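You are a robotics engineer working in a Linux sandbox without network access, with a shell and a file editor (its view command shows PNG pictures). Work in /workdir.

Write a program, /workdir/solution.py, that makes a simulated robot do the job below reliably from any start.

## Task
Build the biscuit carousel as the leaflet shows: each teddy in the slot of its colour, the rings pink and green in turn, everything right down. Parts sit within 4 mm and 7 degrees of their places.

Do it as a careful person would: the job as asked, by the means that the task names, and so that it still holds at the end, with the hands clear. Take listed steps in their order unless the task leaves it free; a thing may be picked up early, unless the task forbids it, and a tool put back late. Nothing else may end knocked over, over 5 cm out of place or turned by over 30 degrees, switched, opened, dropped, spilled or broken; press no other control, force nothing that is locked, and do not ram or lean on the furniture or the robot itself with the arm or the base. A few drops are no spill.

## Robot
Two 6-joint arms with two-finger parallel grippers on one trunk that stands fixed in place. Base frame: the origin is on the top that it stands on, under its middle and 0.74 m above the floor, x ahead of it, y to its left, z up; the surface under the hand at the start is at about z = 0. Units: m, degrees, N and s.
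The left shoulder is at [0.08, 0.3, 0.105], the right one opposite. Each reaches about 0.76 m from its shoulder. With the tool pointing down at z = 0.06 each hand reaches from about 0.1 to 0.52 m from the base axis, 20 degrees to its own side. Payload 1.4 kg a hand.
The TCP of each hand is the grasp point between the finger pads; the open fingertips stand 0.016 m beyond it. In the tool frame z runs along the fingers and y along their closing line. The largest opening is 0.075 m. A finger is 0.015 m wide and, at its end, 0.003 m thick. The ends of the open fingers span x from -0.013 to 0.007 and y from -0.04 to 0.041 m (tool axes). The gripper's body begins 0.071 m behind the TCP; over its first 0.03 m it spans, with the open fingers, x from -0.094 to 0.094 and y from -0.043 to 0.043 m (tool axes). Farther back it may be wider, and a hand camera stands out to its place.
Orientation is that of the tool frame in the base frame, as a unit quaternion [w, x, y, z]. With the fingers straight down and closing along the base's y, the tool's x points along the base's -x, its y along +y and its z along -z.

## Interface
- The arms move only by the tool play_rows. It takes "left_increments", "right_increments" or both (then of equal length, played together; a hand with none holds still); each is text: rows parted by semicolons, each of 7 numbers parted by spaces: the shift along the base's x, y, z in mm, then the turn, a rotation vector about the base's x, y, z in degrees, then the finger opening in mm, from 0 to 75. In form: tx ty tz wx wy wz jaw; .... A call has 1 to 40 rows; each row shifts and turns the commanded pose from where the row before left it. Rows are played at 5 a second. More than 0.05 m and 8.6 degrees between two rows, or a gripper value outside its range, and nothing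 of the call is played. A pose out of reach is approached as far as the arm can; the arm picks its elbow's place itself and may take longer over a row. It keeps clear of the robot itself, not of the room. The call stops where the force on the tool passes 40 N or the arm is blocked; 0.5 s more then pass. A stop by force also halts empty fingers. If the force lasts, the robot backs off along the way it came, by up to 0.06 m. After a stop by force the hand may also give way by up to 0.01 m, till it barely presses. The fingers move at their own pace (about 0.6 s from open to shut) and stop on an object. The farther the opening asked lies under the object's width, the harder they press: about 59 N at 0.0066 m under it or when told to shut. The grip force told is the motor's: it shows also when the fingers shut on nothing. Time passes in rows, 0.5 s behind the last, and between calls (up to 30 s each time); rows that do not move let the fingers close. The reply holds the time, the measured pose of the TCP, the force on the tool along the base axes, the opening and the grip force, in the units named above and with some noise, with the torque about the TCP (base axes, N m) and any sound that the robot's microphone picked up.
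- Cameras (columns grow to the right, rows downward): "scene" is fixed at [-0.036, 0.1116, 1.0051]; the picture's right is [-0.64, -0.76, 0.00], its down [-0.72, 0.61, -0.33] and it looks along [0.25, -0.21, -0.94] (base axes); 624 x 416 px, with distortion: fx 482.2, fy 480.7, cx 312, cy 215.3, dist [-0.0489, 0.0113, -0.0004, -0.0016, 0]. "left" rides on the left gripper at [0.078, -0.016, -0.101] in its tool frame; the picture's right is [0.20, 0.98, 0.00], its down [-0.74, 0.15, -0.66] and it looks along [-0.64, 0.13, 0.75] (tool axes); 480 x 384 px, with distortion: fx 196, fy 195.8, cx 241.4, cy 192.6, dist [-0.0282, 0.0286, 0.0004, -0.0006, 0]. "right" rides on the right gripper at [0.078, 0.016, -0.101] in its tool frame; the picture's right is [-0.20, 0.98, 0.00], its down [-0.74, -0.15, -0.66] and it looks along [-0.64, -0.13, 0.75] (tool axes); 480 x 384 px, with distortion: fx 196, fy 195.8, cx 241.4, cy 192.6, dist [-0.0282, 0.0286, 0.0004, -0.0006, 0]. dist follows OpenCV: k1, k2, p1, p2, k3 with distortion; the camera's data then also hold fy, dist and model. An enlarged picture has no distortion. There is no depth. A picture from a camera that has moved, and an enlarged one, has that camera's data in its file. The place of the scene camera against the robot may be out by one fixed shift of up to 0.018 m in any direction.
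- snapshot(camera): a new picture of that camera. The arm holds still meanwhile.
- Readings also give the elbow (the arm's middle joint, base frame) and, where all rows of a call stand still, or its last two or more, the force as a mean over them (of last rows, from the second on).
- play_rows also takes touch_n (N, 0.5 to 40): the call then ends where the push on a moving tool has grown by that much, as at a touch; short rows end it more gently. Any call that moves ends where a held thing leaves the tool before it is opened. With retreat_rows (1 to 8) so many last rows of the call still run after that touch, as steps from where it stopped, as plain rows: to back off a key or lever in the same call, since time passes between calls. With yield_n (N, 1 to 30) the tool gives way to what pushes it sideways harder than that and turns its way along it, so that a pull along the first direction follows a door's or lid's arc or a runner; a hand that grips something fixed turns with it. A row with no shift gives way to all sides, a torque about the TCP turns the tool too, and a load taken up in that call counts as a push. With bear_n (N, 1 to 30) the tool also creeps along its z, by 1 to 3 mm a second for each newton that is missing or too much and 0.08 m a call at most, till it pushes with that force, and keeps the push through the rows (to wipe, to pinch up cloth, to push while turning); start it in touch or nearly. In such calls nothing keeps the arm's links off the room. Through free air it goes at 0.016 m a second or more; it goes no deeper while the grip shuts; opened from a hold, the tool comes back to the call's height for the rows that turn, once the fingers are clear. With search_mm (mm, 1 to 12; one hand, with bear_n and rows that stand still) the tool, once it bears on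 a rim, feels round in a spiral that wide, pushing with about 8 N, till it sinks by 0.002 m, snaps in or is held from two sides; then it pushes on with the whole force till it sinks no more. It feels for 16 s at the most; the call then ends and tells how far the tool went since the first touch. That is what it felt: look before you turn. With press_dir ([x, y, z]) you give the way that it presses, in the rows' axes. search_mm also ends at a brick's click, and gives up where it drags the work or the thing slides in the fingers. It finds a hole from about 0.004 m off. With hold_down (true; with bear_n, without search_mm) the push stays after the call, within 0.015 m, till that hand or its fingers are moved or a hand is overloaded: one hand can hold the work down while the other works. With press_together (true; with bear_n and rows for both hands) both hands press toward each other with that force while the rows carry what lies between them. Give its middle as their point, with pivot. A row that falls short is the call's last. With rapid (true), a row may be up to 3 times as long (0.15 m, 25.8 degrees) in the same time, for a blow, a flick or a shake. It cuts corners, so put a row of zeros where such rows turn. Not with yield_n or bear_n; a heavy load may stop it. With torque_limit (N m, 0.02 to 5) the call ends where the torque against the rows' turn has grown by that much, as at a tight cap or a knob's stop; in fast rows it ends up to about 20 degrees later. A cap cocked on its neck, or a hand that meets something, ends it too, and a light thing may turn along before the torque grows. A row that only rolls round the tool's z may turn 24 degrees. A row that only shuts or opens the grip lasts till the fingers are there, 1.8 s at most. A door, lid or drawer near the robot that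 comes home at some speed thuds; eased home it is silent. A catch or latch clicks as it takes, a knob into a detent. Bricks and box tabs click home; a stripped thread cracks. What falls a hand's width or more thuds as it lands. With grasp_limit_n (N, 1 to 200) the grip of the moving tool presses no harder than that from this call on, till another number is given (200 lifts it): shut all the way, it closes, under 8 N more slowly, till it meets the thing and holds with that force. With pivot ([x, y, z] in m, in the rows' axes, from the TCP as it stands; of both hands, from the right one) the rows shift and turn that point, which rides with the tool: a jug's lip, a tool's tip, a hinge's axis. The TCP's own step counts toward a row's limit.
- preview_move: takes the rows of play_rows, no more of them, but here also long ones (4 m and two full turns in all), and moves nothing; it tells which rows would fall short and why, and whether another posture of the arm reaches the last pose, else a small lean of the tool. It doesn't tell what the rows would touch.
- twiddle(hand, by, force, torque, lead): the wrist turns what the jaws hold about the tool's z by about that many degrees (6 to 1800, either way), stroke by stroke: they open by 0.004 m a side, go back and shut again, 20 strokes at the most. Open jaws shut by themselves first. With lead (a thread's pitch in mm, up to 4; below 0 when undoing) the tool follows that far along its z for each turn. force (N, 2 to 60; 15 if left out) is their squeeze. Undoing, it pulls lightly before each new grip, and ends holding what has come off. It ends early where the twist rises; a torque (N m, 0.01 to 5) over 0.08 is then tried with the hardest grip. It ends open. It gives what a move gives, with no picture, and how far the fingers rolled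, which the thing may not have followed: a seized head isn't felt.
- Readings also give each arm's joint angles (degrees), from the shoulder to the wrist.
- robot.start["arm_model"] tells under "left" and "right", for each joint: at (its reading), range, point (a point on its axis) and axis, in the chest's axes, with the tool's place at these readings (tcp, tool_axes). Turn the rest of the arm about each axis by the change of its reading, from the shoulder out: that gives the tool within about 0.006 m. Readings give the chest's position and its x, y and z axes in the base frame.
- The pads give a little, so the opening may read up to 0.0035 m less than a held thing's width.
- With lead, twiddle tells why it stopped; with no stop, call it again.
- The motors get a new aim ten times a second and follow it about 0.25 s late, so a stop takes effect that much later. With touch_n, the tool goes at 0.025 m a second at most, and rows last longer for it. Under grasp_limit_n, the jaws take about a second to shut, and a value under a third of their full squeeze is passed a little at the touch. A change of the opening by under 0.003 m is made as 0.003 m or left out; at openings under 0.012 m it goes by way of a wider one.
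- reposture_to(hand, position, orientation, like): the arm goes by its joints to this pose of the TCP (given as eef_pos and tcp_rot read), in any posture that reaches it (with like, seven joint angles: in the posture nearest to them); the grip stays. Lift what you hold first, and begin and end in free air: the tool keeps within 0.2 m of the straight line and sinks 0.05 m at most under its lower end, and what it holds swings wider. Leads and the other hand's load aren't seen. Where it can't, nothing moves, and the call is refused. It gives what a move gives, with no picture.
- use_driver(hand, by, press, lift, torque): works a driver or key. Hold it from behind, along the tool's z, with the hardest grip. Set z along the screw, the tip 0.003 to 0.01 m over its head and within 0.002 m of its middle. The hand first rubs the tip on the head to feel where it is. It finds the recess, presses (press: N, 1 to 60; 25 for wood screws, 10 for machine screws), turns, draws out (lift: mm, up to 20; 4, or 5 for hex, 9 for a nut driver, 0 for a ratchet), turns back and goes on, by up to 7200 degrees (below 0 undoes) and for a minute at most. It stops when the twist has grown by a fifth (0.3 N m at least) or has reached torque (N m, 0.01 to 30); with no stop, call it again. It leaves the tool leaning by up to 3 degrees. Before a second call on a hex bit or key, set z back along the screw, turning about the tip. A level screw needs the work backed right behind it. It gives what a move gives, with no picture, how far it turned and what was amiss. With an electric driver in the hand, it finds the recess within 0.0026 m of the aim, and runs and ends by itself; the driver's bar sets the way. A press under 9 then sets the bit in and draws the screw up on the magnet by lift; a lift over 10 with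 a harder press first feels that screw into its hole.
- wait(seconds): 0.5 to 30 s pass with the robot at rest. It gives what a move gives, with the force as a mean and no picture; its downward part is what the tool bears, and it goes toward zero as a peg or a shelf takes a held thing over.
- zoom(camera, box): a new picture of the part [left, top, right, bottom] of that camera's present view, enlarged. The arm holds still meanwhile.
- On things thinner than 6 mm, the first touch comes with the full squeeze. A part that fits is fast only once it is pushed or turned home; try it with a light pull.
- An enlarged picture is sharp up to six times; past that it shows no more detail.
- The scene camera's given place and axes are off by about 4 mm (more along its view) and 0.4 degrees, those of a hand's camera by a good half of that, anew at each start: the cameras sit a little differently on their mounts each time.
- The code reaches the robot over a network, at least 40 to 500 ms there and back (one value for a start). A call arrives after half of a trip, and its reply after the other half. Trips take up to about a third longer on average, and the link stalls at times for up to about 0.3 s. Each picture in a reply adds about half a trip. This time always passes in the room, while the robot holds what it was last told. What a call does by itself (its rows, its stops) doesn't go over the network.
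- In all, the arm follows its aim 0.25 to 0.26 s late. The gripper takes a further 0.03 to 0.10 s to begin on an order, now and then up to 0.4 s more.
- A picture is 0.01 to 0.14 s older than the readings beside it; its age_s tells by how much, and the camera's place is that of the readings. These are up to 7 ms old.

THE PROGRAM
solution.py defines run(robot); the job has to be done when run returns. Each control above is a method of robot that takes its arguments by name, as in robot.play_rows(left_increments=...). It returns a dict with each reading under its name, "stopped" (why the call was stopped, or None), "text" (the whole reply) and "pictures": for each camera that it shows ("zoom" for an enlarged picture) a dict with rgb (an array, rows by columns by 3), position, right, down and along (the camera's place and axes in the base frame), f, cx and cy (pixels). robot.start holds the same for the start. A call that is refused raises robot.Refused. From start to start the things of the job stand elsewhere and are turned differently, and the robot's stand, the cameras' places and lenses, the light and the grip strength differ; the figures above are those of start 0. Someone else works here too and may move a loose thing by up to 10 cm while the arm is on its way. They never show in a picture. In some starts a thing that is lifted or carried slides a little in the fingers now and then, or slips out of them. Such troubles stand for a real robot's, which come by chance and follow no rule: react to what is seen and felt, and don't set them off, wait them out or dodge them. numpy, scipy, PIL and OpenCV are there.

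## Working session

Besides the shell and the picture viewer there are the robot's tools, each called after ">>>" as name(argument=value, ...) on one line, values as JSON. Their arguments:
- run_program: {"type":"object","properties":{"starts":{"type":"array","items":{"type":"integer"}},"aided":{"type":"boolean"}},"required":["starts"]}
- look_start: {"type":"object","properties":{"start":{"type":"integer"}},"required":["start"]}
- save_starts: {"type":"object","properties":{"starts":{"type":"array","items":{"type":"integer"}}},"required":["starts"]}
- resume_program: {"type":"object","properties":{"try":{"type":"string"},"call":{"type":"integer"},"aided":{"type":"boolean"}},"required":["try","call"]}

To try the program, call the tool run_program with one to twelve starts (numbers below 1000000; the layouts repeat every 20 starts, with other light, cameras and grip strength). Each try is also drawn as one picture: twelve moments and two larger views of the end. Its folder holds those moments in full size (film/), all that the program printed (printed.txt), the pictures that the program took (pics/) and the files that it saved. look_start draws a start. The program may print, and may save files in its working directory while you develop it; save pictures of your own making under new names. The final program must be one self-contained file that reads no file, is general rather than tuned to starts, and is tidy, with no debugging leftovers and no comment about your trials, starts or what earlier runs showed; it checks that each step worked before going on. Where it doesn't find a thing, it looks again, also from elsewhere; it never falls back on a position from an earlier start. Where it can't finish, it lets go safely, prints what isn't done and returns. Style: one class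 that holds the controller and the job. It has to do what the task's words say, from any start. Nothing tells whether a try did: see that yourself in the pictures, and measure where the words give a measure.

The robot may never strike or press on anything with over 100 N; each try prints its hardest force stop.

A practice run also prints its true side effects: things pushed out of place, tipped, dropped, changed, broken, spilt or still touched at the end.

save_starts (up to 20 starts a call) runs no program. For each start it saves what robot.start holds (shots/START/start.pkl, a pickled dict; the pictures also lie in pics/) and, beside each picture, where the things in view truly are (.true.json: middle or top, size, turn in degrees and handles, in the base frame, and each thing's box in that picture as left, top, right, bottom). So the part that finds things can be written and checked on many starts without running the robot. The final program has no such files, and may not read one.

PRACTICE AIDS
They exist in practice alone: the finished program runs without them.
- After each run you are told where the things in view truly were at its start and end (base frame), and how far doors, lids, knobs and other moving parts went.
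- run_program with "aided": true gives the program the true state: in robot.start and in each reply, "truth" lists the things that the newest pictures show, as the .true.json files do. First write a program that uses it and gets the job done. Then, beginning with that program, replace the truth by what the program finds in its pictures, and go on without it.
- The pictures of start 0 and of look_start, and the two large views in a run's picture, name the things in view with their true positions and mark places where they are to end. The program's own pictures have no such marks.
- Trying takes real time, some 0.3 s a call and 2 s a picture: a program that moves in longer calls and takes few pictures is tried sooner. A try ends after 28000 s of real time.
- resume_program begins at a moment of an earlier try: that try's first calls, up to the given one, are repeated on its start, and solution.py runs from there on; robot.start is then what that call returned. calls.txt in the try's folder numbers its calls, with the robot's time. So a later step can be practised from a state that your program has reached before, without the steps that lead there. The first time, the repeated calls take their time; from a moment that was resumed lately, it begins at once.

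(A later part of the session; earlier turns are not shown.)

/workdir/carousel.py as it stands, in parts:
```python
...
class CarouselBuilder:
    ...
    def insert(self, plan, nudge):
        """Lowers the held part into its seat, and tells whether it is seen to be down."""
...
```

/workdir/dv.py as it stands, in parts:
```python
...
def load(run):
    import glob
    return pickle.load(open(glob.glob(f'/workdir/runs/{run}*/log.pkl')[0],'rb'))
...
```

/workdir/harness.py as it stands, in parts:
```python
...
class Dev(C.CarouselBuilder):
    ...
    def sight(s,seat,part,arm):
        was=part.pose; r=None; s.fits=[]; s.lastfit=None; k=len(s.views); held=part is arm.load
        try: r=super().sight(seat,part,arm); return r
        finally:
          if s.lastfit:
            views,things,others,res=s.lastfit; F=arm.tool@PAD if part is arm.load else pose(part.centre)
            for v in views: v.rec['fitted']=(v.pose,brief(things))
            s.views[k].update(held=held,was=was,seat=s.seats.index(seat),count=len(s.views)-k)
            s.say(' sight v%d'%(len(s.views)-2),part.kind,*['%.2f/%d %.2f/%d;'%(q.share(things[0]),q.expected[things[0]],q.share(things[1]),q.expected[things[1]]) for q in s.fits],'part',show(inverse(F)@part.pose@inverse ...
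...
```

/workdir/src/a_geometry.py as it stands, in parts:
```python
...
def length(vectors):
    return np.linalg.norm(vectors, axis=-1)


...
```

>>> run_program(starts=[0,1,3,4,6,7,9,11,12,13,14,15], aided=true)

```text
start 0: the program ran to its end; ended at 1036 s after 638 calls; force stops 0; side effects: none; picture: runs/035_start0/film.png
truly, at the start (base frame, m): carousel base middle [0.342, -0.109, 0.065], turned -89.0 degrees; carousel teddy middle [0.351, 0.125, 0.042], turned -90.0 degrees; striped sugar pole middle [0.419, 0.248, 0.067], turned -90.0 degrees; meringue middle [0.22, -0.274, 0.017], turned -89.0 degrees; carousel teddy middle [0.351, 0.245, 0.042], turned -90.0 degrees; striped sugar pole middle [0.416, 0.203, 0.067], turned -90.0 degrees; meringue middle [0.221, -0.324, 0.017], turned -89.0 degrees; carousel teddy middle [0.351, 0.065, 0.042], turned -90.0 degrees; striped sugar pole middle [0.416, 0.155, 0.067], turned -90.0 degrees; meringue middle [0.222, -0.374, 0.017], turned -89.0 degrees; carousel teddy middle [0.351, 0.185, 0.042], turned -90.0 degrees; striped sugar pole middle [0.416, 0.107, 0.067], turned -90.0 degrees; ring biscuit middle [0.239, 0.288, 0.014], turned -178.0 degrees; ring biscuit middle [0.281, 0.155, 0.016], turned -90.0 degrees; ring biscuit middle [0.279, 0.061, 0.016], turned 14.0 degrees; ring biscuit middle [0.069, 0.151, 0.008], turned -159.0 degrees
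truly, at the end (base frame, m): carousel base middle [0.342, -0.108, 0.065], turned -89.0 degrees; carousel teddy middle [0.287, -0.11, 0.047], turned -89.0 degrees; striped sugar pole middle [0.298, -0.067, 0.067], turned -128.0 degrees; meringue middle [0.382, -0.065, 0.129], turned 15.0 degrees; carousel teddy middle [0.343, -0.167, 0.047], turned 1.0 degrees; striped sugar pole middle [0.3, -0.152, 0.067], turned -118.0 degrees; meringue middle [0.221, -0.324, 0.017], turned -89.0 degrees; striped sugar pole middle [0.383, -0.065, 0.067], turned -123.0 degrees; meringue middle [0.222, -0.374, 0.017], turned -89.0 degrees; carousel teddy middle [0.341, -0.051, 0.047], turned 1.0 degrees; striped sugar pole middle [0.385, -0.15, 0.067], turned -90.0 degrees; meringue middle [0.384, -0.149, 0.129], turned -39.0 degrees; carousel roof middle [0.341, -0.108, 0.133], turned -89.0 degrees; heart topper middle [0.417, 0.058, 0.039], turned -90.0 degrees; lined tin middle [0.31, -0.347, 0.005], turned -89.0 degrees; peg board middle [0.316, 0.155, 0.012], turned -90.0 degrees
placed 16 retries 6 real 1392

start 1: the program ran to its end; ended at 569 s after 196 calls; force stops 0; side effects: none; picture: runs/035_start1/film.png
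truly, at the start (base frame, m): carousel base middle [0.368, -0.104, 0.065], turned -92.0 degrees; carousel teddy middle [0.401, 0.125, 0.042], turned -90.0 degrees; striped sugar pole middle [0.466, 0.251, 0.067], turned -90.0 degrees; meringue middle [0.268, -0.263, 0.017], turned -94.0 degrees; carousel teddy middle [0.401, 0.245, 0.042], turned -90.0 degrees; striped sugar pole middle [0.466, 0.203, 0.067], turned -90.0 degrees; meringue middle [0.264, -0.313, 0.017], turned -94.0 degrees; carousel teddy middle [0.401, 0.065, 0.042], turned -90.0 degrees; striped sugar pole middle [0.466, 0.155, 0.067], turned -90.0 degrees; carousel teddy middle [0.401, 0.185, 0.042], turned -90.0 degrees; striped sugar pole middle [0.466, 0.107, 0.067], turned -90.0 degrees; ring biscuit middle [0.295, 0.272, 0.016], turned 142.0 degrees; ring biscuit middle [0.331, 0.155, 0.016], turned -90.0 degrees; ring biscuit middle [0.331, 0.073, 0.016], turned -90.0 degrees; ring biscuit middle [0.174, 0.253, 0.008], turned 7.0 degrees; ring biscuit middle [0.241, 0.1, 0.016], turned -99.0 degrees
truly, at the end (base frame, m): carousel base middle [0.42, -0.106, 0.065], turned -91.0 degrees; carousel teddy middle [0.401, 0.125, 0.042], turned -90.0 degrees; striped sugar pole middle [0.466, 0.251, 0.067], turned -90.0 degrees; meringue middle [0.268, -0.263, 0.017], turned -94.0 degrees; carousel teddy middle [0.401, 0.245, 0.042], turned -90.0 degrees; striped sugar pole middle [0.466, 0.203, 0.067], turned -90.0 degrees; meringue middle [0.264, -0.313, 0.017], turned -94.0 degrees; carousel teddy middle [0.401, 0.065, 0.042], turned -90.0 degrees; striped sugar pole middle [0.466, 0.155, 0.067], turned -90.0 degrees; meringue middle [0.26, -0.363, 0.017], turned -94.0 degrees; carousel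 teddy middle [0.401, 0.185, 0.042], turned -90.0 degrees; striped sugar pole middle [0.466, 0.107, 0.067], turned -90.0 degrees; meringue middle [0.256, -0.413, 0.017], turned -94.0 degrees; ring biscuit middle [0.295, 0.272, 0.016], turned 142.0 degrees; ring biscuit middle [0.331, 0.155, 0.016], turned -90.0 degrees; ring biscuit middle [0.331, 0.073, 0.016], turned -90.0 degrees
placed 0 retries 6 real 648

start 3: the program ran to its end; ended at 751 s after 312 calls; force stops 0; side effects: cr teddy1 is still touched; picture: runs/035_start3/film.png
truly, at the start (base frame, m): carousel base middle [0.301, -0.105, 0.065], turned -84.0 degrees; carousel teddy middle [0.348, 0.131, 0.042], turned -89.0 degrees; striped sugar pole middle [0.412, 0.257, 0.067], turned -89.0 degrees; meringue middle [0.22, -0.271, 0.017], turned -90.0 degrees; carousel teddy middle [0.347, 0.251, 0.042], turned -89.0 degrees; striped sugar pole middle [0.412, 0.209, 0.067], turned -89.0 degrees; meringue middle [0.22, -0.321, 0.017], turned -90.0 degrees; carousel teddy middle [0.348, 0.071, 0.042], turned -89.0 degrees; striped sugar pole middle [0.412, 0.161, 0.067], turned -89.0 degrees; carousel teddy middle [0.347, 0.191, 0.042], turned -89.0 degrees; striped sugar pole middle [0.413, 0.113, 0.067], turned -89.0 degrees; ring biscuit middle [0.291, 0.27, 0.016], turned -26.0 degrees; ring biscuit middle [0.277, 0.16, 0.016], turned -89.0 degrees; ring biscuit middle [0.261, 0.045, 0.016], turned -7.0 degrees; ring biscuit middle [0.188, 0.207, 0.016], turned -46.0 degrees; ring biscuit middle [0.149, 0.054, 0.008], turned -37.0 degrees
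truly, at the end (base frame, m): carousel base middle [0.227, -0.11, 0.065], turned -84.0 degrees; carousel teddy middle [0.348, 0.131, 0.042], turned -89.0 degrees; striped sugar pole middle [0.412, 0.257, 0.067], turned -89.0 degrees; meringue middle [0.22, -0.271, 0.017], turned -90.0 degrees; carousel teddy middle [0.225, -0.048, 0.077], turned -169.0 degrees; striped sugar pole middle [0.412, 0.209, 0.067], turned -89.0 degrees; meringue middle [0.22, -0.321, 0.017], turned -90.0 degrees; carousel teddy middle [0.282, -0.104, 0.047], turned -84.0 degrees; striped sugar pole middle [0.412, 0.161, 0.067], turned -89.0 degrees; meringue middle [0.22, -0.371, 0.017], turned -90.0 degrees; carousel teddy middle [0.347, 0.191, 0.042], turned -89.0 degrees; striped sugar pole middle [0.413, 0.113, 0.067], turned -89.0 degrees; meringue middle [0.22, -0.421, 0.017], turned -90.0 degrees; ring biscuit middle [0.226, -0.11, 0.1], turned -93.0 degrees; ring biscuit middle [0.226, -0.109, 0.052], turned -158.0 degrees; ring biscuit middle [0.227, -0.11, 0.068], turned -1.0 degrees
placed 6 retries 2 real 932

start 4: the program ran to its end; ended at 1521 s after 846 calls; force stops 0; side effects: none; picture: runs/035_start4/film.png
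truly, at the start (base frame, m): carousel base middle [0.364, -0.054, 0.065], turned -89.0 degrees; carousel teddy middle [0.401, 0.175, 0.042], turned -90.0 degrees; striped sugar pole middle [0.466, 0.301, 0.067], turned -90.0 degrees; meringue middle [0.267, -0.217, 0.017], turned -87.0 degrees; carousel teddy middle [0.401, 0.295, 0.042], turned -90.0 degrees; striped sugar pole middle [0.466, 0.253, 0.067], turned -90.0 degrees; meringue middle [0.27, -0.267, 0.017], turned -87.0 degrees; carousel teddy middle [0.401, 0.115, 0.042], turned -90.0 degrees; striped sugar pole middle [0.466, 0.205, 0.067], turned -90.0 degrees; meringue middle [0.272, -0.317, 0.017], turned -87.0 degrees; carousel teddy middle [0.401, 0.235, 0.042], turned -90.0 degrees; striped sugar pole middle [0.466, 0.157, 0.067], turned -90.0 degrees; meringue middle [0.275, -0.367, 0.017], turned -87.0 degrees; ring biscuit middle [0.315, 0.315, 0.016], turned 150.0 degrees; ring biscuit middle [0.331, 0.205, 0.016], turned -90.0 degrees; ring biscuit middle [0.331, 0.123, 0.016], turned -90.0 degrees
truly, at the end (base frame, m): carousel base middle [0.362, -0.054, 0.065], turned -90.0 degrees; carousel teddy middle [0.304, -0.054, 0.047], turned -90.0 degrees; striped sugar pole middle [0.406, -0.094, 0.067], turned -134.0 degrees; meringue middle [0.266, -0.217, 0.017], turned -86.0 degrees; carousel teddy middle [0.363, -0.112, 0.047], turned 180.0 degrees; striped sugar pole middle [0.402, -0.009, 0.067], turned -120.0 degrees; meringue middle [0.27, -0.267, 0.017], turned -87.0 degrees; carousel teddy middle [0.421, -0.053, 0.047], turned -89.0 degrees; striped sugar pole middle [0.322, -0.098, 0.067], turned -119.0 degrees; meringue middle [0.272, -0.317, 0.017], turned -87.0 degrees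; carousel teddy middle [0.363, 0.004, 0.047], turned 0.0 degrees; striped sugar pole middle [0.317, -0.013, 0.067], turned -116.0 degrees; meringue middle [0.408, -0.091, 0.129], turned -27.0 degrees; ring biscuit middle [0.363, -0.054, 0.068], turned 106.0 degrees; ring biscuit middle [0.362, -0.055, 0.052], turned -134.0 degrees; ring biscuit middle [0.363, -0.054, 0.1], turned -134.0 degrees
placed 15 retries 8 real 1801

start 6: the program ran to its end; ended at 1565 s after 817 calls; force stops 0; side effects: cr kiss3 broken; picture: runs/035_start6/film.png
truly, at the start (base frame, m): carousel base middle [0.358, -0.052, 0.065], turned -95.0 degrees; carousel teddy middle [0.401, 0.175, 0.042], turned -90.0 degrees; striped sugar pole middle [0.466, 0.301, 0.067], turned -90.0 degrees; meringue middle [0.267, -0.222, 0.017], turned -93.0 degrees; carousel teddy middle [0.401, 0.295, 0.042], turned -90.0 degrees; striped sugar pole middle [0.466, 0.253, 0.067], turned -90.0 degrees; meringue middle [0.265, -0.272, 0.017], turned -93.0 degrees; carousel teddy middle [0.401, 0.115, 0.042], turned -90.0 degrees; striped sugar pole middle [0.466, 0.205, 0.067], turned -90.0 degrees; meringue middle [0.262, -0.322, 0.017], turned -93.0 degrees; carousel teddy middle [0.401, 0.235, 0.042], turned -90.0 degrees; striped sugar pole middle [0.466, 0.157, 0.067], turned -90.0 degrees; meringue middle [0.259, -0.372, 0.017], turned -93.0 degrees; ring biscuit middle [0.331, 0.287, 0.016], turned -90.0 degrees; ring biscuit middle [0.331, 0.205, 0.016], turned -90.0 degrees; ring biscuit middle [0.333, 0.101, 0.016], turned 30.0 degrees
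truly, at the end (base frame, m): carousel base middle [0.356, -0.051, 0.065], turned -95.0 degrees; carousel teddy middle [0.299, -0.046, 0.047], turned -95.0 degrees; striped sugar pole middle [0.395, -0.096, 0.067], turned -147.0 degrees; meringue middle [0.4, -0.01, 0.129], turned -125.0 degrees; carousel teddy middle [0.351, -0.109, 0.047], turned 175.0 degrees; striped sugar pole middle [0.401, -0.012, 0.067], turned -141.0 degrees; meringue middle [0.396, -0.094, 0.129], turned -79.0 degrees; carousel teddy middle [0.414, -0.056, 0.047], turned -95.0 degrees; striped sugar pole middle [0.317, -0.005, 0.067], turned -123.0 degrees; meringue middle [0.315, -0.005, 0.129], turned -164.0 degrees; carousel teddy middle [0.361, 0.007, 0.047], turned -5.0 degrees; striped sugar pole middle [0.311, -0.09, 0.067], turned -124.0 degrees; meringue middle [0.259, -0.373, 0.017], turned -89.0 degrees; ring biscuit middle [0.356, -0.052, 0.068], turned -140.0 degrees; ring biscuit middle [0.356, -0.052, 0.052], turned -140.0 degrees; ring biscuit middle [0.356, -0.05, 0.036], turned -21.0 degrees
placed 17 retries 8 real 2010

start 7: the program ran to its end; ended at 1601 s after 866 calls; force stops 0; side effects: none; picture: runs/035_start7/film.png
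truly, at the start (base frame, m): carousel base middle [0.307, -0.137, 0.065], turned -90.0 degrees; carousel teddy middle [0.351, 0.075, 0.042], turned -90.0 degrees; striped sugar pole middle [0.416, 0.201, 0.067], turned -90.0 degrees; meringue middle [0.23, -0.31, 0.017], turned -90.0 degrees; carousel teddy middle [0.351, 0.195, 0.042], turned -90.0 degrees; striped sugar pole middle [0.416, 0.153, 0.067], turned -90.0 degrees; carousel teddy middle [0.351, 0.015, 0.042], turned -90.0 degrees; striped sugar pole middle [0.416, 0.105, 0.067], turned -90.0 degrees; carousel teddy middle [0.351, 0.135, 0.042], turned -90.0 degrees; striped sugar pole middle [0.416, 0.057, 0.067], turned -90.0 degrees; meringue middle [0.229, -0.46, 0.017], turned -90.0 degrees; ring biscuit middle [0.349, 0.301, 0.008], turned 128.0 degrees; ring biscuit middle [0.281, 0.105, 0.016], turned -90.0 degrees; ring biscuit middle [0.281, 0.023, 0.016], turned -90.0 degrees; ring biscuit middle [0.136, 0.179, 0.008], turned -121.0 degrees; ring biscuit middle [0.183, 0.044, 0.015], turned 175.0 degrees
truly, at the end (base frame, m): carousel base middle [0.304, -0.136, 0.065], turned -90.0 degrees; carousel teddy middle [0.249, -0.136, 0.047], turned -90.0 degrees; striped sugar pole middle [0.347, -0.094, 0.067], turned -134.0 degrees; meringue middle [0.263, -0.093, 0.129], turned -166.0 degrees; carousel teddy middle [0.304, -0.194, 0.047], turned 0.0 degrees; striped sugar pole middle [0.262, -0.178, 0.067], turned -127.0 degrees; meringue middle [0.263, -0.177, 0.129], turned -120.0 degrees; striped sugar pole middle [0.262, -0.093, 0.067], turned -124.0 degrees; meringue middle [0.347, -0.093, 0.129], turned 17.0 degrees; carousel teddy middle [0.304, -0.078, 0.047], turned 0.0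 degrees; meringue middle [0.347, -0.177, 0.129], turned -44.0 degrees; ring biscuit middle [0.305, -0.136, 0.1], turned 13.0 degrees; carousel roof middle [0.305, -0.135, 0.133], turned 0.0 degrees; heart topper middle [0.305, -0.137, 0.172], turned -88.0 degrees; lined tin middle [0.317, -0.385, 0.005], turned -90.0 degrees; peg board middle [0.314, 0.105, 0.012], turned -90.0 degrees
placed 19 retries 3 real 2036

start 9: the program ran to its end; ended at 646 s after 317 calls; force stops 0; side effects: cr teddy1 is still touched; picture: runs/035_start9/film.png
truly, at the start (base frame, m): carousel base middle [0.283, -0.158, 0.065], turned -84.0 degrees; carousel teddy middle [0.351, 0.075, 0.042], turned -90.0 degrees; striped sugar pole middle [0.416, 0.201, 0.067], turned -90.0 degrees; meringue middle [0.217, -0.332, 0.017], turned -87.0 degrees; carousel teddy middle [0.351, 0.195, 0.042], turned -90.0 degrees; striped sugar pole middle [0.416, 0.153, 0.067], turned -90.0 degrees; carousel teddy middle [0.351, 0.015, 0.042], turned -90.0 degrees; striped sugar pole middle [0.416, 0.105, 0.067], turned -90.0 degrees; carousel teddy middle [0.351, 0.135, 0.042], turned -90.0 degrees; striped sugar pole middle [0.416, 0.057, 0.067], turned -90.0 degrees; meringue middle [0.224, -0.482, 0.017], turned -87.0 degrees; ring biscuit middle [0.281, 0.187, 0.016], turned -90.0 degrees; ring biscuit middle [0.281, 0.105, 0.016], turned -90.0 degrees; ring biscuit middle [0.281, 0.023, 0.016], turned -90.0 degrees; ring biscuit middle [0.201, 0.142, 0.016], turned 29.0 degrees; ring biscuit middle [0.1, 0.018, 0.008], turned 121.0 degrees
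truly, at the end (base frame, m): carousel base middle [0.28, -0.157, 0.065], turned -84.0 degrees; carousel teddy middle [0.351, 0.075, 0.042], turned -90.0 degrees; striped sugar pole middle [0.416, 0.201, 0.067], turned -90.0 degrees; carousel teddy middle [0.227, -0.161, 0.075], turned -83.0 degrees; striped sugar pole middle [0.416, 0.153, 0.067], turned -90.0 degrees; meringue middle [0.219, -0.382, 0.017], turned -87.0 degrees; carousel teddy middle [0.338, -0.151, 0.047], turned -84.0 degrees; striped sugar pole middle [0.416, 0.105, 0.067], turned -90.0 degrees; carousel teddy middle [0.351, 0.135, 0.042], turned -90.0 degrees; striped sugar pole middle [0.416, 0.057, 0.067], turned -90.0 degrees; ring biscuit middle [0.28, -0.157, 0.068], turned -158.0 degrees; ring biscuit middle [0.281, -0.158, 0.084], turned -54.0 degrees; ring biscuit middle [0.28, -0.158, 0.036], turned -157.0 degrees; ring biscuit middle [0.281, -0.156, 0.052], turned -10.0 degrees; ring biscuit middle [0.279, -0.157, 0.1], turned -159.0 degrees; carousel roof middle [0.347, -0.401, 0.029], turned -87.0 degrees
placed 6 retries 0 real 823

start 11: the program ran to its end; ended at 1224 s after 770 calls; force stops 0; side effects: none; picture: runs/035_start11/film.png
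truly, at the start (base frame, m): carousel base middle [0.33, -0.104, 0.065], turned -96.0 degrees; carousel teddy middle [0.401, 0.125, 0.042], turned -90.0 degrees; striped sugar pole middle [0.466, 0.251, 0.067], turned -90.0 degrees; meringue middle [0.278, -0.275, 0.017], turned -90.0 degrees; carousel teddy middle [0.401, 0.245, 0.042], turned -90.0 degrees; striped sugar pole middle [0.466, 0.203, 0.067], turned -90.0 degrees; meringue middle [0.278, -0.325, 0.017], turned -90.0 degrees; carousel teddy middle [0.401, 0.065, 0.042], turned -90.0 degrees; striped sugar pole middle [0.466, 0.155, 0.067], turned -90.0 degrees; meringue middle [0.278, -0.375, 0.017], turned -90.0 degrees; carousel teddy middle [0.401, 0.185, 0.042], turned -90.0 degrees; striped sugar pole middle [0.466, 0.107, 0.067], turned -90.0 degrees; meringue middle [0.278, -0.425, 0.017], turned -90.0 degrees; ring biscuit middle [0.331, 0.237, 0.016], turned -90.0 degrees; ring biscuit middle [0.331, 0.155, 0.016], turned -90.0 degrees; ring biscuit middle [0.331, 0.073, 0.016], turned -90.0 degrees
truly, at the end (base frame, m): carousel base middle [0.326, -0.103, 0.065], turned -96.0 degrees; carousel teddy middle [0.269, -0.097, 0.047], turned -96.0 degrees; striped sugar pole middle [0.372, -0.065, 0.067], turned -133.0 degrees; meringue middle [0.283, -0.145, 0.129], turned -62.0 degrees; carousel teddy middle [0.32, -0.161, 0.047], turned -6.0 degrees; striped sugar pole middle [0.366, -0.148, 0.067], turned -127.0 degrees; meringue middle [0.286, -0.06, 0.129], turned -23.0 degrees; striped sugar pole middle [0.287, -0.059, 0.067], turned -128.0 degrees; meringue middle [0.369, -0.147, 0.129], turned -31.0 degrees; carousel teddy middle [0.332, -0.045, 0.047], turned -6.0 degrees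; striped sugar pole middle [0.281, -0.143, 0.067], turned -125.0 degrees; meringue middle [0.37, -0.064, 0.129], turned 27.0 degrees; ring biscuit middle [0.326, -0.103, 0.1], turned -129.0 degrees; ring biscuit middle [0.325, -0.103, 0.084], turned -142.0 degrees; carousel roof middle [0.327, -0.104, 0.133], turned -2.0 degrees; heart topper middle [0.328, -0.103, 0.172], turned -93.0 degrees
placed 19 retries 2 real 1575

start 12: the program ran to its end; ended at 1578 s after 964 calls; force stops 0; side effects: none; picture: runs/035_start12/film.png
truly, at the start (base frame, m): carousel base middle [0.318, -0.112, 0.065], turned -91.0 degrees; carousel teddy middle [0.351, 0.125, 0.042], turned -90.0 degrees; striped sugar pole middle [0.416, 0.251, 0.067], turned -90.0 degrees; meringue middle [0.191, -0.278, 0.017], turned -88.0 degrees; carousel teddy middle [0.351, 0.245, 0.042], turned -90.0 degrees; striped sugar pole middle [0.416, 0.203, 0.067], turned -90.0 degrees; meringue middle [0.192, -0.327, 0.017], turned -88.0 degrees; carousel teddy middle [0.351, 0.065, 0.042], turned -90.0 degrees; striped sugar pole middle [0.416, 0.155, 0.067], turned -90.0 degrees; carousel teddy middle [0.351, 0.185, 0.042], turned -90.0 degrees; striped sugar pole middle [0.416, 0.107, 0.067], turned -90.0 degrees; meringue middle [0.195, -0.427, 0.017], turned -88.0 degrees; ring biscuit middle [0.24, 0.247, 0.016], turned 58.0 degrees; ring biscuit middle [0.281, 0.155, 0.016], turned -90.0 degrees; ring biscuit middle [0.281, 0.073, 0.016], turned -90.0 degrees; ring biscuit middle [0.154, 0.189, 0.008], turned 120.0 degrees
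truly, at the end (base frame, m): carousel base middle [0.314, -0.111, 0.065], turned -92.0 degrees; carousel teddy middle [0.256, -0.109, 0.047], turned -91.0 degrees; striped sugar pole middle [0.358, -0.07, 0.067], turned -135.0 degrees; meringue middle [0.191, -0.278, 0.017], turned -88.0 degrees; carousel teddy middle [0.313, -0.169, 0.047], turned -1.0 degrees; striped sugar pole middle [0.354, -0.155, 0.067], turned -142.0 degrees; meringue middle [0.19, -0.329, 0.017], turned -88.0 degrees; carousel teddy middle [0.372, -0.113, 0.047], turned -92.0 degrees; striped sugar pole middle [0.273, -0.067, 0.067], turned -128.0 degrees; meringue middle [0.192, -0.378, 0.017], turned -89.0 degrees; carousel teddy middle [0.316, -0.053, 0.047], turned -1.0 degrees; striped sugar pole middle [0.27, -0.152, 0.067], turned -109.0 degrees; meringue middle [0.357, -0.071, 0.129], turned -73.0 degrees; carousel roof middle [0.314, -0.112, 0.133], turned -4.0 degrees; heart topper middle [0.417, 0.058, 0.039], turned -90.0 degrees; lined tin middle [0.281, -0.35, 0.005], turned -88.0 degrees
placed 15 retries 7 real 1846

start 13: the program ran to its end; ended at 1552 s after 832 calls; force stops 0; side effects: none; picture: runs/035_start13/film.png
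truly, at the start (base frame, m): carousel base middle [0.313, -0.108, 0.065], turned -91.0 degrees; carousel teddy middle [0.351, 0.125, 0.042], turned -90.0 degrees; striped sugar pole middle [0.416, 0.251, 0.067], turned -90.0 degrees; meringue middle [0.206, -0.272, 0.017], turned -87.0 degrees; carousel teddy middle [0.351, 0.245, 0.042], turned -90.0 degrees; striped sugar pole middle [0.416, 0.203, 0.067], turned -90.0 degrees; meringue middle [0.208, -0.322, 0.017], turned -87.0 degrees; carousel teddy middle [0.351, 0.065, 0.042], turned -90.0 degrees; striped sugar pole middle [0.416, 0.155, 0.067], turned -90.0 degrees; meringue middle [0.21, -0.372, 0.017], turned -87.0 degrees; carousel teddy middle [0.351, 0.185, 0.042], turned -90.0 degrees; striped sugar pole middle [0.416, 0.107, 0.067], turned -90.0 degrees; ring biscuit middle [0.263, 0.325, 0.008], turned -78.0 degrees; ring biscuit middle [0.281, 0.155, 0.016], turned -90.0 degrees; ring biscuit middle [0.293, 0.039, 0.016], turned -113.0 degrees; ring biscuit middle [0.15, 0.225, 0.008], turned -117.0 degrees
truly, at the end (base frame, m): carousel base middle [0.311, -0.108, 0.065], turned -91.0 degrees; carousel teddy middle [0.254, -0.107, 0.047], turned -90.0 degrees; striped sugar pole middle [0.356, -0.068, 0.067], turned -135.0 degrees; meringue middle [0.206, -0.272, 0.017], turned -87.0 degrees; carousel teddy middle [0.311, -0.165, 0.047], turned -1.0 degrees; striped sugar pole middle [0.352, -0.152, 0.067], turned -113.0 degrees; meringue middle [0.208, -0.322, 0.017], turned -87.0 degrees; carousel teddy middle [0.369, -0.108, 0.047], turned -90.0 degrees; striped sugar pole middle [0.272, -0.063, 0.067], turned -124.0 degrees; meringue middle [0.21, -0.372, 0.017], turned -87.0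 degrees; carousel teddy middle [0.313, -0.049, 0.047], turned -1.0 degrees; striped sugar pole middle [0.267, -0.148, 0.067], turned -103.0 degrees; meringue middle [0.356, -0.07, 0.129], turned 1.0 degrees; ring biscuit middle [0.312, -0.108, 0.1], turned -66.0 degrees; ring biscuit middle [0.312, -0.108, 0.052], turned -150.0 degrees; carousel roof middle [0.312, -0.109, 0.133], turned -5.0 degrees
placed 15 retries 7 real 1816

start 14: the program ran to its end; ended at 1164 s after 662 calls; force stops 0; side effects: none; picture: runs/035_start14/film.png
truly, at the start (base frame, m): carousel base middle [0.35, -0.05, 0.065], turned -85.0 degrees; carousel teddy middle [0.401, 0.175, 0.042], turned -90.0 degrees; striped sugar pole middle [0.466, 0.301, 0.067], turned -90.0 degrees; meringue middle [0.266, -0.222, 0.017], turned -92.0 degrees; carousel teddy middle [0.401, 0.295, 0.042], turned -90.0 degrees; striped sugar pole middle [0.466, 0.253, 0.067], turned -90.0 degrees; meringue middle [0.264, -0.272, 0.017], turned -92.0 degrees; carousel teddy middle [0.401, 0.115, 0.042], turned -90.0 degrees; striped sugar pole middle [0.466, 0.205, 0.067], turned -90.0 degrees; meringue middle [0.262, -0.322, 0.017], turned -92.0 degrees; carousel teddy middle [0.401, 0.235, 0.042], turned -90.0 degrees; striped sugar pole middle [0.466, 0.157, 0.067], turned -90.0 degrees; ring biscuit middle [0.283, 0.328, 0.016], turned 112.0 degrees; ring biscuit middle [0.331, 0.205, 0.016], turned -90.0 degrees; ring biscuit middle [0.331, 0.123, 0.016], turned -90.0 degrees; ring biscuit middle [0.241, 0.247, 0.016], turned -55.0 degrees
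truly, at the end (base frame, m): carousel base middle [0.389, -0.081, 0.065], turned -88.0 degrees; carousel teddy middle [0.401, 0.175, 0.042], turned -90.0 degrees; striped sugar pole middle [0.466, 0.301, 0.067], turned -90.0 degrees; meringue middle [0.268, -0.232, 0.017], turned -93.0 degrees; carousel teddy middle [0.401, 0.295, 0.042], turned -90.0 degrees; striped sugar pole middle [0.466, 0.253, 0.067], turned -90.0 degrees; meringue middle [0.265, -0.282, 0.017], turned -93.0 degrees; carousel teddy middle [0.401, 0.115, 0.042], turned -90.0 degrees; striped sugar pole middle [0.466, 0.205, 0.067], turned -90.0 degrees; meringue middle [0.263, -0.332, 0.017], turned -93.0 degrees; carousel teddy middle [0.401, 0.235, 0.042], turned -90.0 degrees; striped sugar pole middle [0.466, 0.157, 0.067], turned -90.0 degrees; meringue middle [0.26, -0.382, 0.017], turned -93.0 degrees; ring biscuit middle [0.283, 0.328, 0.016], turned 112.0 degrees; ring biscuit middle [0.365, -0.106, 0.049], turned 171.0 degrees; ring biscuit middle [0.39, -0.08, 0.052], turned 175.0 degrees
placed 1 retries 9 real 1595

start 15: the program ran to its end; ended at 1301 s after 740 calls; force stops 0; side effects: none; picture: runs/035_start15/film.png
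truly, at the start (base frame, m): carousel base middle [0.385, -0.067, 0.065], turned -94.0 degrees; carousel teddy middle [0.401, 0.175, 0.042], turned -90.0 degrees; striped sugar pole middle [0.466, 0.301, 0.067], turned -90.0 degrees; meringue middle [0.254, -0.223, 0.017], turned -90.0 degrees; carousel teddy middle [0.401, 0.295, 0.042], turned -90.0 degrees; striped sugar pole middle [0.466, 0.253, 0.067], turned -90.0 degrees; meringue middle [0.254, -0.273, 0.017], turned -90.0 degrees; carousel teddy middle [0.401, 0.115, 0.042], turned -90.0 degrees; striped sugar pole middle [0.466, 0.205, 0.067], turned -90.0 degrees; meringue middle [0.254, -0.323, 0.017], turned -90.0 degrees; carousel teddy middle [0.401, 0.235, 0.042], turned -90.0 degrees; striped sugar pole middle [0.466, 0.157, 0.067], turned -90.0 degrees; ring biscuit middle [0.291, 0.367, 0.008], turned -36.0 degrees; ring biscuit middle [0.331, 0.205, 0.016], turned -90.0 degrees; ring biscuit middle [0.331, 0.123, 0.016], turned -90.0 degrees; ring biscuit middle [0.131, 0.147, 0.008], turned 180.0 degrees
truly, at the end (base frame, m): carousel base middle [0.381, -0.065, 0.065], turned -94.0 degrees; carousel teddy middle [0.323, -0.062, 0.047], turned -94.0 degrees; striped sugar pole middle [0.424, -0.025, 0.067], turned -139.0 degrees; meringue middle [0.423, -0.024, 0.129], turned -137.0 degrees; carousel teddy middle [0.377, -0.123, 0.047], turned -3.0 degrees; striped sugar pole middle [0.421, -0.109, 0.067], turned -129.0 degrees; meringue middle [0.34, -0.022, 0.129], turned -65.0 degrees; carousel teddy middle [0.436, -0.068, 0.047], turned -94.0 degrees; striped sugar pole middle [0.341, -0.021, 0.067], turned -129.0 degrees; meringue middle [0.337, -0.108, 0.129], turned -23.0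 degrees; carousel teddy middle [0.384, -0.007, 0.047], turned -4.0 degrees; striped sugar pole middle [0.337, -0.106, 0.067], turned -125.0 degrees; meringue middle [0.423, -0.107, 0.129], turned -16.0 degrees; ring biscuit middle [0.381, -0.066, 0.068], turned -162.0 degrees; ring biscuit middle [0.381, -0.066, 0.084], turned -139.0 degrees; ring biscuit middle [0.382, -0.065, 0.036], turned -138.0 degrees
placed 19 retries 1 real 1659
```

```bash
cd /workdir; for s in 0 1 3 4 6 7 9 11 12 13 14 15; do echo "== $s"; grep -n "Trying\|Stopping\|Error\|SOUND" runs/035_start$s/dev.txt | sed 's/Trying again: //' | cut -c1-135; done
```

```text
== 0
367:no arm can bring a pale meringue to its seat.
369:no arm can bring a pale meringue to its seat.
371:no arm can bring a pale meringue to its seat.
373:no arm can bring a pale meringue to its seat.
375:no arm can bring a pale meringue to its seat.
377:no arm can bring a pale meringue to its seat.
379:Stopping: the pale meringue could not be placed.
== 1
19:the pink ring is not in the fingers.
27:the pink ring is not in the fingers.
32:the right arm stopped: out of reach.
36:the pink ring is not where it was.
41:the pink ring is not where it was.
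49:the pink ring is not in the fingers.
51:Stopping: the pink ring could not be placed.
== 3
23:the base is not where it was.
157:the green teddy lies otherwise in the fingers than planned.
187:ValueError: Seat(kind='teddy', colour='green', pose=array([[-1., -0.,  0.,  0.],
== 4
259:the red pole lies otherwise in the fingers than planned.
265:the red pole lies otherwise in the fingers than planned.
406:the pale meringue is not in the fingers.
414:the pale meringue is not in the fingers.
422:the pale meringue is not in the fingers.
430:the pale meringue is not in the fingers.
438:the pale meringue is not in the fingers.
446:the pale meringue is not in the fingers.
448:Stopping: the pale meringue could not be placed.
== 6
347:the pale meringue is not in the fingers.
381:the pale meringue is not in the fingers.
415:the right arm stopped: stopped in row 3 (right hand): the held thing left the tool; the commanded pose is now the measured one.
431:the pale meringue lies otherwise in the fingers than planned.
437:no arm can bring a pale meringue to its seat.
441:the pale meringue is not where it was.
447:the pale meringue is not where it was.
455:the pale meringue is not where it was.
457:Stopping: the pale meringue could not be placed.
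== 7
135:the left arm cannot reach where it should go.
343:the red pole does not sit in its seat.
352:the red pole lies otherwise in the fingers than planned.
== 9
181:ValueError: Seat(kind='teddy', colour='green', pose=array([[ -0.,   1.,   0., -58.],
== 11
347:the pale meringue is not in the fingers.
355:the pale meringue is not in the fingers.
== 12
40:the green ring is not where it was.
393:the pale meringue is not in the fingers.
407:the pale meringue is not in the fingers.
415:the pale meringue is not in the fingers.
426:the pale meringue is not in the fingers.
434:the pale meringue is not in the fingers.
442:the pale meringue is not in the fingers.
444:Stopping: the pale meringue could not be placed.
== 13
252:the base is not where it was.
396:no arm can bring a pale meringue to its seat.
404:the pale meringue is not where it was.
412:the pale meringue is not where it was.
421:no arm can bring a pale meringue to its seat.
432:the pale meringue is not where it was.
443:the pale meringue is not where it was.
445:Stopping: the pale meringue could not be placed.
== 14
31:the right arm stopped: stopped in row 15 (right hand): the held thing left the tool; the commanded pose is now the measured one.
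99:the pink ring does not go in.
160:the pink ring does not go in.
244:the green ring does not go in.
303:the green ring does not go in.
363:the green ring does not go in.
421:the green ring does not go in.
444:the green ring does not sit in its seat.
509:the green ring does not go in.
511:Stopping: the green ring could not be placed.
== 15
61:the pink ring is not where it was.
```

```bash
cd /workdir && sed -n 1,30p runs/035_start1/dev.txt | cut -c1-210; cat > /tmp/d3.py <<'E'
import sys; sys.path.insert(0,'/workdir')
from dv import *
for s in (1,3,14):
    L=load('035_start%d/'%s if 0 else '035_start%d'%s) if s!=1 else pickle.load(open('/workdir/runs/035_start1/log.pkl','rb')); last=None
    for k,v in enumerate(L['views']):
        b=[t for t in v['truth'] or [] if 'base' in t['name']]
        if b and (last is None or C.length(np.array(b[0]['centre'])-last)>0.004):
            last=np.array(b[0]['centre']); print(s,'view',k,'call',v['n'],v['arm'],v['tag'],last*1000,b[0]['yaw'])
E
python3 /tmp/d3.py
```

```text
[58 t228] CAL [382.7 -95.5   0.    0.    0.    0. ] TRUE [ 420. -106.   65.] yaw -91.0 tilt 0 
   [ 1.6 -0.5 -0.8  0.3 -0.2  1.9] [ 6. -1. -2.] 
   [ 0.9  0.4 -2.2  5.9 -0.3 -2.1] [ 15. -13. -10.]
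[58 t228] checkpoint
[71 t235] stock v24 teddy 0.81 0.68 [415.  69.] e15; teddy 0.82 0.74 [414. 191.] e14; teddy 0.78 0.82 [412. 132.] e13; teddy 0.84 0.73 [409. 253.] e11; ring 0.84 0.99 [341.  79.] e11; ring 0.87 0.99 [339. 161.]
[78 t248] stock v36 roof 0.95 0.97 [ 412. -354.] e999; meringue 0.84 0.88 [ 291. -273.] e25; meringue 0.81 0.9 [ 289. -323.] e27; meringue 0.78 0.92 [ 284. -424.] e30; meringue 0.75 0.85 [ 287. -374.] e29;
[82 t253] stock v42 ring 0.9 1.0 [251. 105.] e11; ring 0.9 1.0 [300. 279.] e8;
[84 t260] stock v45
[86 t264] stock v46
[89 t276] stock v47
[91 t278] stock v48
[95 t292] stock v49 ring 0.93 0.99 [157. 267.] e24;
[95 t292] checkpoint
[95 t292] PLAN pink ring right cost 13 tilt 45 width 41 short 8 posts 3
[101 t322]  locate v51 ring like 0.99 [246.  105.   25.9] moved [-5.3  0.3  9.5  0.3 -0.2 -0. ] TRUE [241. 100.  16.] yaw -99.0 tilt 0
[103 t325]  locate v52 ring like 0.50 [232.4 112.6  26.9] moved [-13.6   7.7   1.1   0.2   0.4  -0. ] TRUE [241. 100.  16.] yaw -99.0 tilt 0
[106 t329]  locate v53 ring like 0.46 [231.8 113.6  26.3] moved [-0.7  0.9 -0.6 -0.2  0.1  0. ] TRUE [241. 100.  16.] yaw -99.0 tilt 0
[109 t336]  held width 0.0 force 0.0 steps 1
Trying again: the pink ring is not in the fingers.
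[109 t336] RECOVER [('left', 'None', 0.0, 75.1), ('right', 'pink ring', 0.0, 0.0)]
[119 t355] stock v54 ring 0.89 0.99 [250. 104.] e10;
[119 t355] PLAN pink ring right cost 13 tilt 45 width 41 short 8 posts 3
[124 t376]  locate v56 ring like 0.99 [245.9 105.2  26. ] moved [-4.2  1.3 10.   0.3 -0.2 -0. ] TRUE [241. 100.  16.] yaw -99.0 tilt 0
[126 t379]  locate v57 ring like 0.50 [232.6 112.7  26.9] moved [-13.3   7.6   1.    0.2   0.3  -0. ] TRUE [241. 100.  16.] yaw -99.0 tilt 0
[129 t383]  locate v58 ring like 0.46 [232.1 113.2  26.2] moved [-0.5  0.4 -0.7 -0.3  0.1  0. ] TRUE [241. 100.  16.] yaw -99.0 tilt 0
[131 t389]  held width 0.0 force 40.9 steps 1
Trying again: the pink ring is not in the fingers.
[131 t389] RECOVER [('left', 'None', 0.0, 75.1), ('right', 'pink ring', 40.9, 0.0)]
[141 t408] stock v59 ring 0.88 0.99 [250. 104.] e10;
[141 t408] PLAN pink ring right cost 13 tilt 45 width 41 short 8 posts 3
1 view 0 call 6 right  [ 368. -104.   65.] -92.0
1 view 11 call 32 right  [ 420. -106.   65.] -91.0
3 view 0 call 6 right  [ 301. -105.   65.] -84.0
3 view 42 call 76 left  [ 232. -110.   65.] -84.0
3 view 122 call 293 left green teddy [ 227. -110.   65.] -84.0
14 view 0 call 6 right  [350. -50.  65.] -85.0
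14 view 63 call 151 left pink ring [353. -54.  65.] -86.0
14 view 69 call 166 left pink ring [356. -60.  65.] -86.0
14 view 75 call 181 left pink ring [359. -65.  65.] -86.0
14 view 93 call 227 left pink ring [353. -63.  65.] -87.0
14 view 105 call 260 left pink ring [349. -62.  65.] -87.0
14 view 128 call 327 left green ring [349. -67.  65.] -87.0
14 view 134 call 341 left green ring [352. -72.  65.] -88.0
14 view 140 call 356 left green ring [356. -77.  65.] -88.0
14 view 146 call 374 left green ring [359. -81.  65.] -89.0
14 view 158 call 402 left green ring [362. -86.  65.] -89.0
14 view 164 call 418 left green ring [364. -90.  65.] -89.0
14 view 176 call 450 left green ring [366. -96.  65.] -89.0
14 view 182 call 466 left green ring [ 366. -100.   65.] -89.0
14 view 208 call 532 left green ring [ 362. -101.   65.] -89.0
14 view 235 call 605 right green ring [368. -95.  65.] -89.0
14 view 241 call 620 right green ring [374. -92.  65.] -89.0
14 view 247 call 634 right green ring [381. -88.  65.] -89.0
14 view 253 call 649 right green ring [389. -81.  65.] -88.0
```

```bash
cd /workdir && sed -i "s/seat=s.seats.index(seat),/seat=s.seats.index(seat) if seat in s.seats else -1,/" harness.py && f() { sed -n "$2" runs/035_start$1/dev.txt | grep -v "^     [gT]\|RECOVER\|above" | sed 's/ yaw.*//; s/meringue/m/g; s/  */ /g' | cut -c1-170; }; echo == 4; f 4 400,414p; echo == 6; f 6 341,347p;  f 6 375,381p; echo == 11; f 11 341,355p; echo == 12; f 12 387,415p
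```

```text
== 4
[615 t1088] checkpoint
[615 t1088] PLAN pale m right cost 15 tilt 24 width 22 short 0 posts 3
[619 t1102] locate v236 m like 0.92 [ 267.1 -216.9 17.6] moved [-0.6 0.9 -0.4 0. -0. 0. ] TRUE [ 267. -217. 17.]
[621 t1106] locate v237 m like 0.87 [ 267.1 -217.5 18.1] moved [-0.1 -0.5 0.5 -0. 0. -0. ] TRUE [ 267. -217. 17.]
[624 t1109] locate v238 m like 0.88 [ 267. -218.3 18.5] moved [-0.1 -0.9 0.4 0. -0.1 0. ] TRUE [ 267. -217. 17.]
[643 t1134] held width 24.5 force 0.1 steps 17
Trying again: the pale m is not in the fingers.
[655 t1156] stock v239 NO m 0.77 0.39 [ 359. -146.] e123; NO m 0.77 0.46 [ 392. -137.] e133; m 0.72 0.82 [ 267. -217.] e1;
[655 t1156] PLAN pale m right cost 15 tilt 24 width 22 short 0 posts 3
[659 t1174] locate v243 m like 0.94 [ 267.4 -217. 16.9] moved [ 0.6 0.1 -1.1 0.1 0. -0. ] TRUE [ 267. -217. 17.]
[661 t1177] locate v244 m like 0.89 [ 267.2 -216.5 17.8] moved [-0.2 0.6 0.9 -0. 0.1 -0. ] TRUE [ 267. -217. 17.]
[664 t1181] locate v245 m like 0.89 [ 267.5 -216.3 17.4] moved [ 0.3 0.2 -0.3 0.1 0. 0. ] TRUE [ 267. -217. 17.]
[684 t1207] held width 24.5 force 0.0 steps 17
Trying again: the pale m is not in the fingers.
== 6
[543 t1020] checkpoint
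[543 t1020] PLAN pale m right cost 16 tilt 24 width 22 short 0 posts 3
[548 t1034] locate v205 m like 0.85 [ 260.7 -373.8 16.5] moved [ 0.2 -1.1 -0.1 0.1 -0.1 -0. ] TRUE [ 259. -372. 17.]
[550 t1038] locate v206 m like 0.80 [ 259.7 -373.9 17. ] moved [-1. -0.1 0.5 -0.1 -0. 0. ] TRUE [ 259. -372. 17.]
[553 t1042] locate v207 m like 0.80 [ 259.6 -373.8 17.4] moved [-0.1 0.1 0.4 0.1 0. -0. ] TRUE [ 259. -372. 17.]
[569 t1065] held width 17.8 force 0.1 steps 15
Trying again: the pale m is not in the fingers.
[632 t1176] checkpoint
[632 t1176] PLAN pale m right cost 16 tilt 24 width 22 short 0 posts 3
[636 t1194] locate v237 m like 0.96 [ 262.7 -321.8 16.9] moved [-0.6 0.2 0.2 -0. 0. 0. ] TRUE [ 261. -322. 17.]
[638 t1198] locate v238 m like 0.95 [ 262.5 -322.4 17.4] moved [-0.2 -0.6 0.5 -0. -0.1 -0. ] TRUE [ 261. -322. 17.]
[641 t1202] locate v239 m like 0.93 [ 262.1 -322.4 18.1] moved [-0.4 0. 0.7 -0. -0.1 -0. ] TRUE [ 261. -322. 17.]
[659 t1229] held width 23.6 force 0.1 steps 17
Trying again: the pale m is not in the fingers.
== 11
[553 t903] checkpoint
[553 t903] PLAN pale m right cost 15 tilt 24 width 22 short 0 posts 3
[558 t915] locate v208 m like 0.95 [ 279.1 -375.9 16.8] moved [-1.4 1.1 0.5 0.1 -0. -0. ] TRUE [ 278. -375. 17.]
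[560 t918] locate v209 m like 0.94 [ 278.7 -376.7 16.9] moved [-0.4 -0.9 0.1 -0.1 -0.1 0. ] TRUE [ 278. -375. 17.]
[563 t921] locate v210 m like 0.90 [ 278.3 -375.6 18.1] moved [-0.3 1.1 1.3 -0. -0.1 -0. ] TRUE [ 278. -375. 17.]
[581 t942] held width 24.2 force 0.1 steps 17
Trying again: the pale m is not in the fingers.
[592 t962] stock v211 m 0.76 0.8 [ 279. -375.] e2;
[592 t962] PLAN pale m right cost 15 tilt 12 width 22 short 0 posts 3
[596 t979] locate v213 m like 0.77 [ 277.8 -374.9 17.8] moved [-0.9 0.4 -0.5 0.1 0.1 0. ] TRUE [ 278. -375. 17.]
[598 t982] locate v214 m like 0.75 [ 278.2 -374.8 18.1] moved [ 0.4 0. 0.3 -0. 0.1 -0. ] TRUE [ 278. -375. 17.]
[601 t985] locate v215 m like 0.76 [ 278.2 -375.4 18.2] moved [-0. -0.6 0. -0. 0. -0. ] TRUE [ 278. -375. 17.]
[619 t1006] held width 24.2 force 0.2 steps 17
Trying again: the pale m is not in the fingers.
== 12
[708 t1140] stock v303 NO m 0.69 0.39 [355. -36.] e114;
[708 t1140] PLAN pale m right cost 20 tilt 12 width 22 short 0 posts 3
[713 t1157] locate v305 m like 0.78 [ 192.3 -328.6 17.7] moved [ 0.2 -3.2 -1.3 0.1 0. -0. ] TRUE [ 192. -327. 17.]
[715 t1160] locate v306 m like 0.74 [ 191.9 -327.8 18.4] moved [-0.4 0.8 0.7 -0.1 0.1 -0. ] TRUE [ 192. -327. 17.]
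[718 t1163] locate v307 m like 0.69 [ 191.5 -327.7 18.5] moved [-0.4 0.1 0. 0.1 -0. 0. ] TRUE [ 192. -327. 17.]
[736 t1184] held width 23.8 force 0.0 steps 17
Trying again: the pale m is not in the fingers.
[746 t1204] stock v308
[751 t1210] stock v309 NO m 0.73 0.72 [ 191. -327.] e2; m 0.71 0.73 [ 194. -377.] e2; NO m 0.7 0.64 [ 24. -351.] e169;
[756 t1218] stock v313 NO m 0.76 0.5 [356. -26.] e117; NO m 0.69 0.41 [375. -41.] e116; NO m 0.68 0.32 [367. -46.] e122;
[759 t1225] stock v317 NO m 0.71 0.7 [ 192. -328.] e2;
[762 t1234] stock v319 NO m 0.67 0.26 [358. -37.] e112;
[767 t1240] stock v321 NO m 0.74 0.63 [ 24. -350.] e169; NO m 0.71 0.7 [ 191. -327.] e2; m 0.75 0.73 [ 25. -349.] e169;
[767 t1240] checkpoint
[767 t1240] PLAN pale m right cost 16 tilt 24 width 22 short 0 posts 3
[771 t1255] locate v325 m like 0.92 [ 194.1 -378.2 17.2] moved [ 0.4 -1.6 -1.8 -0.1 0.1 0. ] TRUE [ 194. -377. 17.]
[773 t1259] locate v326 m like 0.91 [ 194.1 -377.7 17.3] moved [ 0. 0.5 0.1 0.1 -0.1 -0. ] TRUE [ 194. -377. 17.]
[776 t1262] locate v327 m like 0.91 [ 194.2 -377.6 17.9] moved [ 0.1 0.1 0.6 0. -0.1 0. ] TRUE [ 194. -377. 17.]
[794 t1281] held width 23.8 force 0.0 steps 17
Trying again: the pale m is not in the fingers.
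[806 t1307] stock v328 NO m 0.85 0.72 [ 194. -377.] e2; m 0.71 0.74 [ 191. -328.] e2;
[806 t1307] PLAN pale m right cost 24 tilt 12 width 22 short 0 posts 3
[810 t1322] locate v331 m like 0.75 [ 191.5 -329.3 17.7] moved [ 0.4 -1.1 -1.1 -0.1 0.2 -0. ] TRUE [ 191. -328. 17.]
[812 t1325] locate v332 m like 0.72 [ 191.2 -328.9 18.3] moved [-0.3 0.4 0.6 0. 0. 0. ] TRUE [ 191. -328. 17.]
[815 t1328] locate v333 m like 0.70 [ 191.7 -329.5 17.5] moved [ 0.6 -0.6 -0.9 -0.1 -0.1 0. ] TRUE [ 191. -328. 17.]
[833 t1349] held width 23.8 force 0.0 steps 17
Trying again: the pale m is not in the fingers.
```

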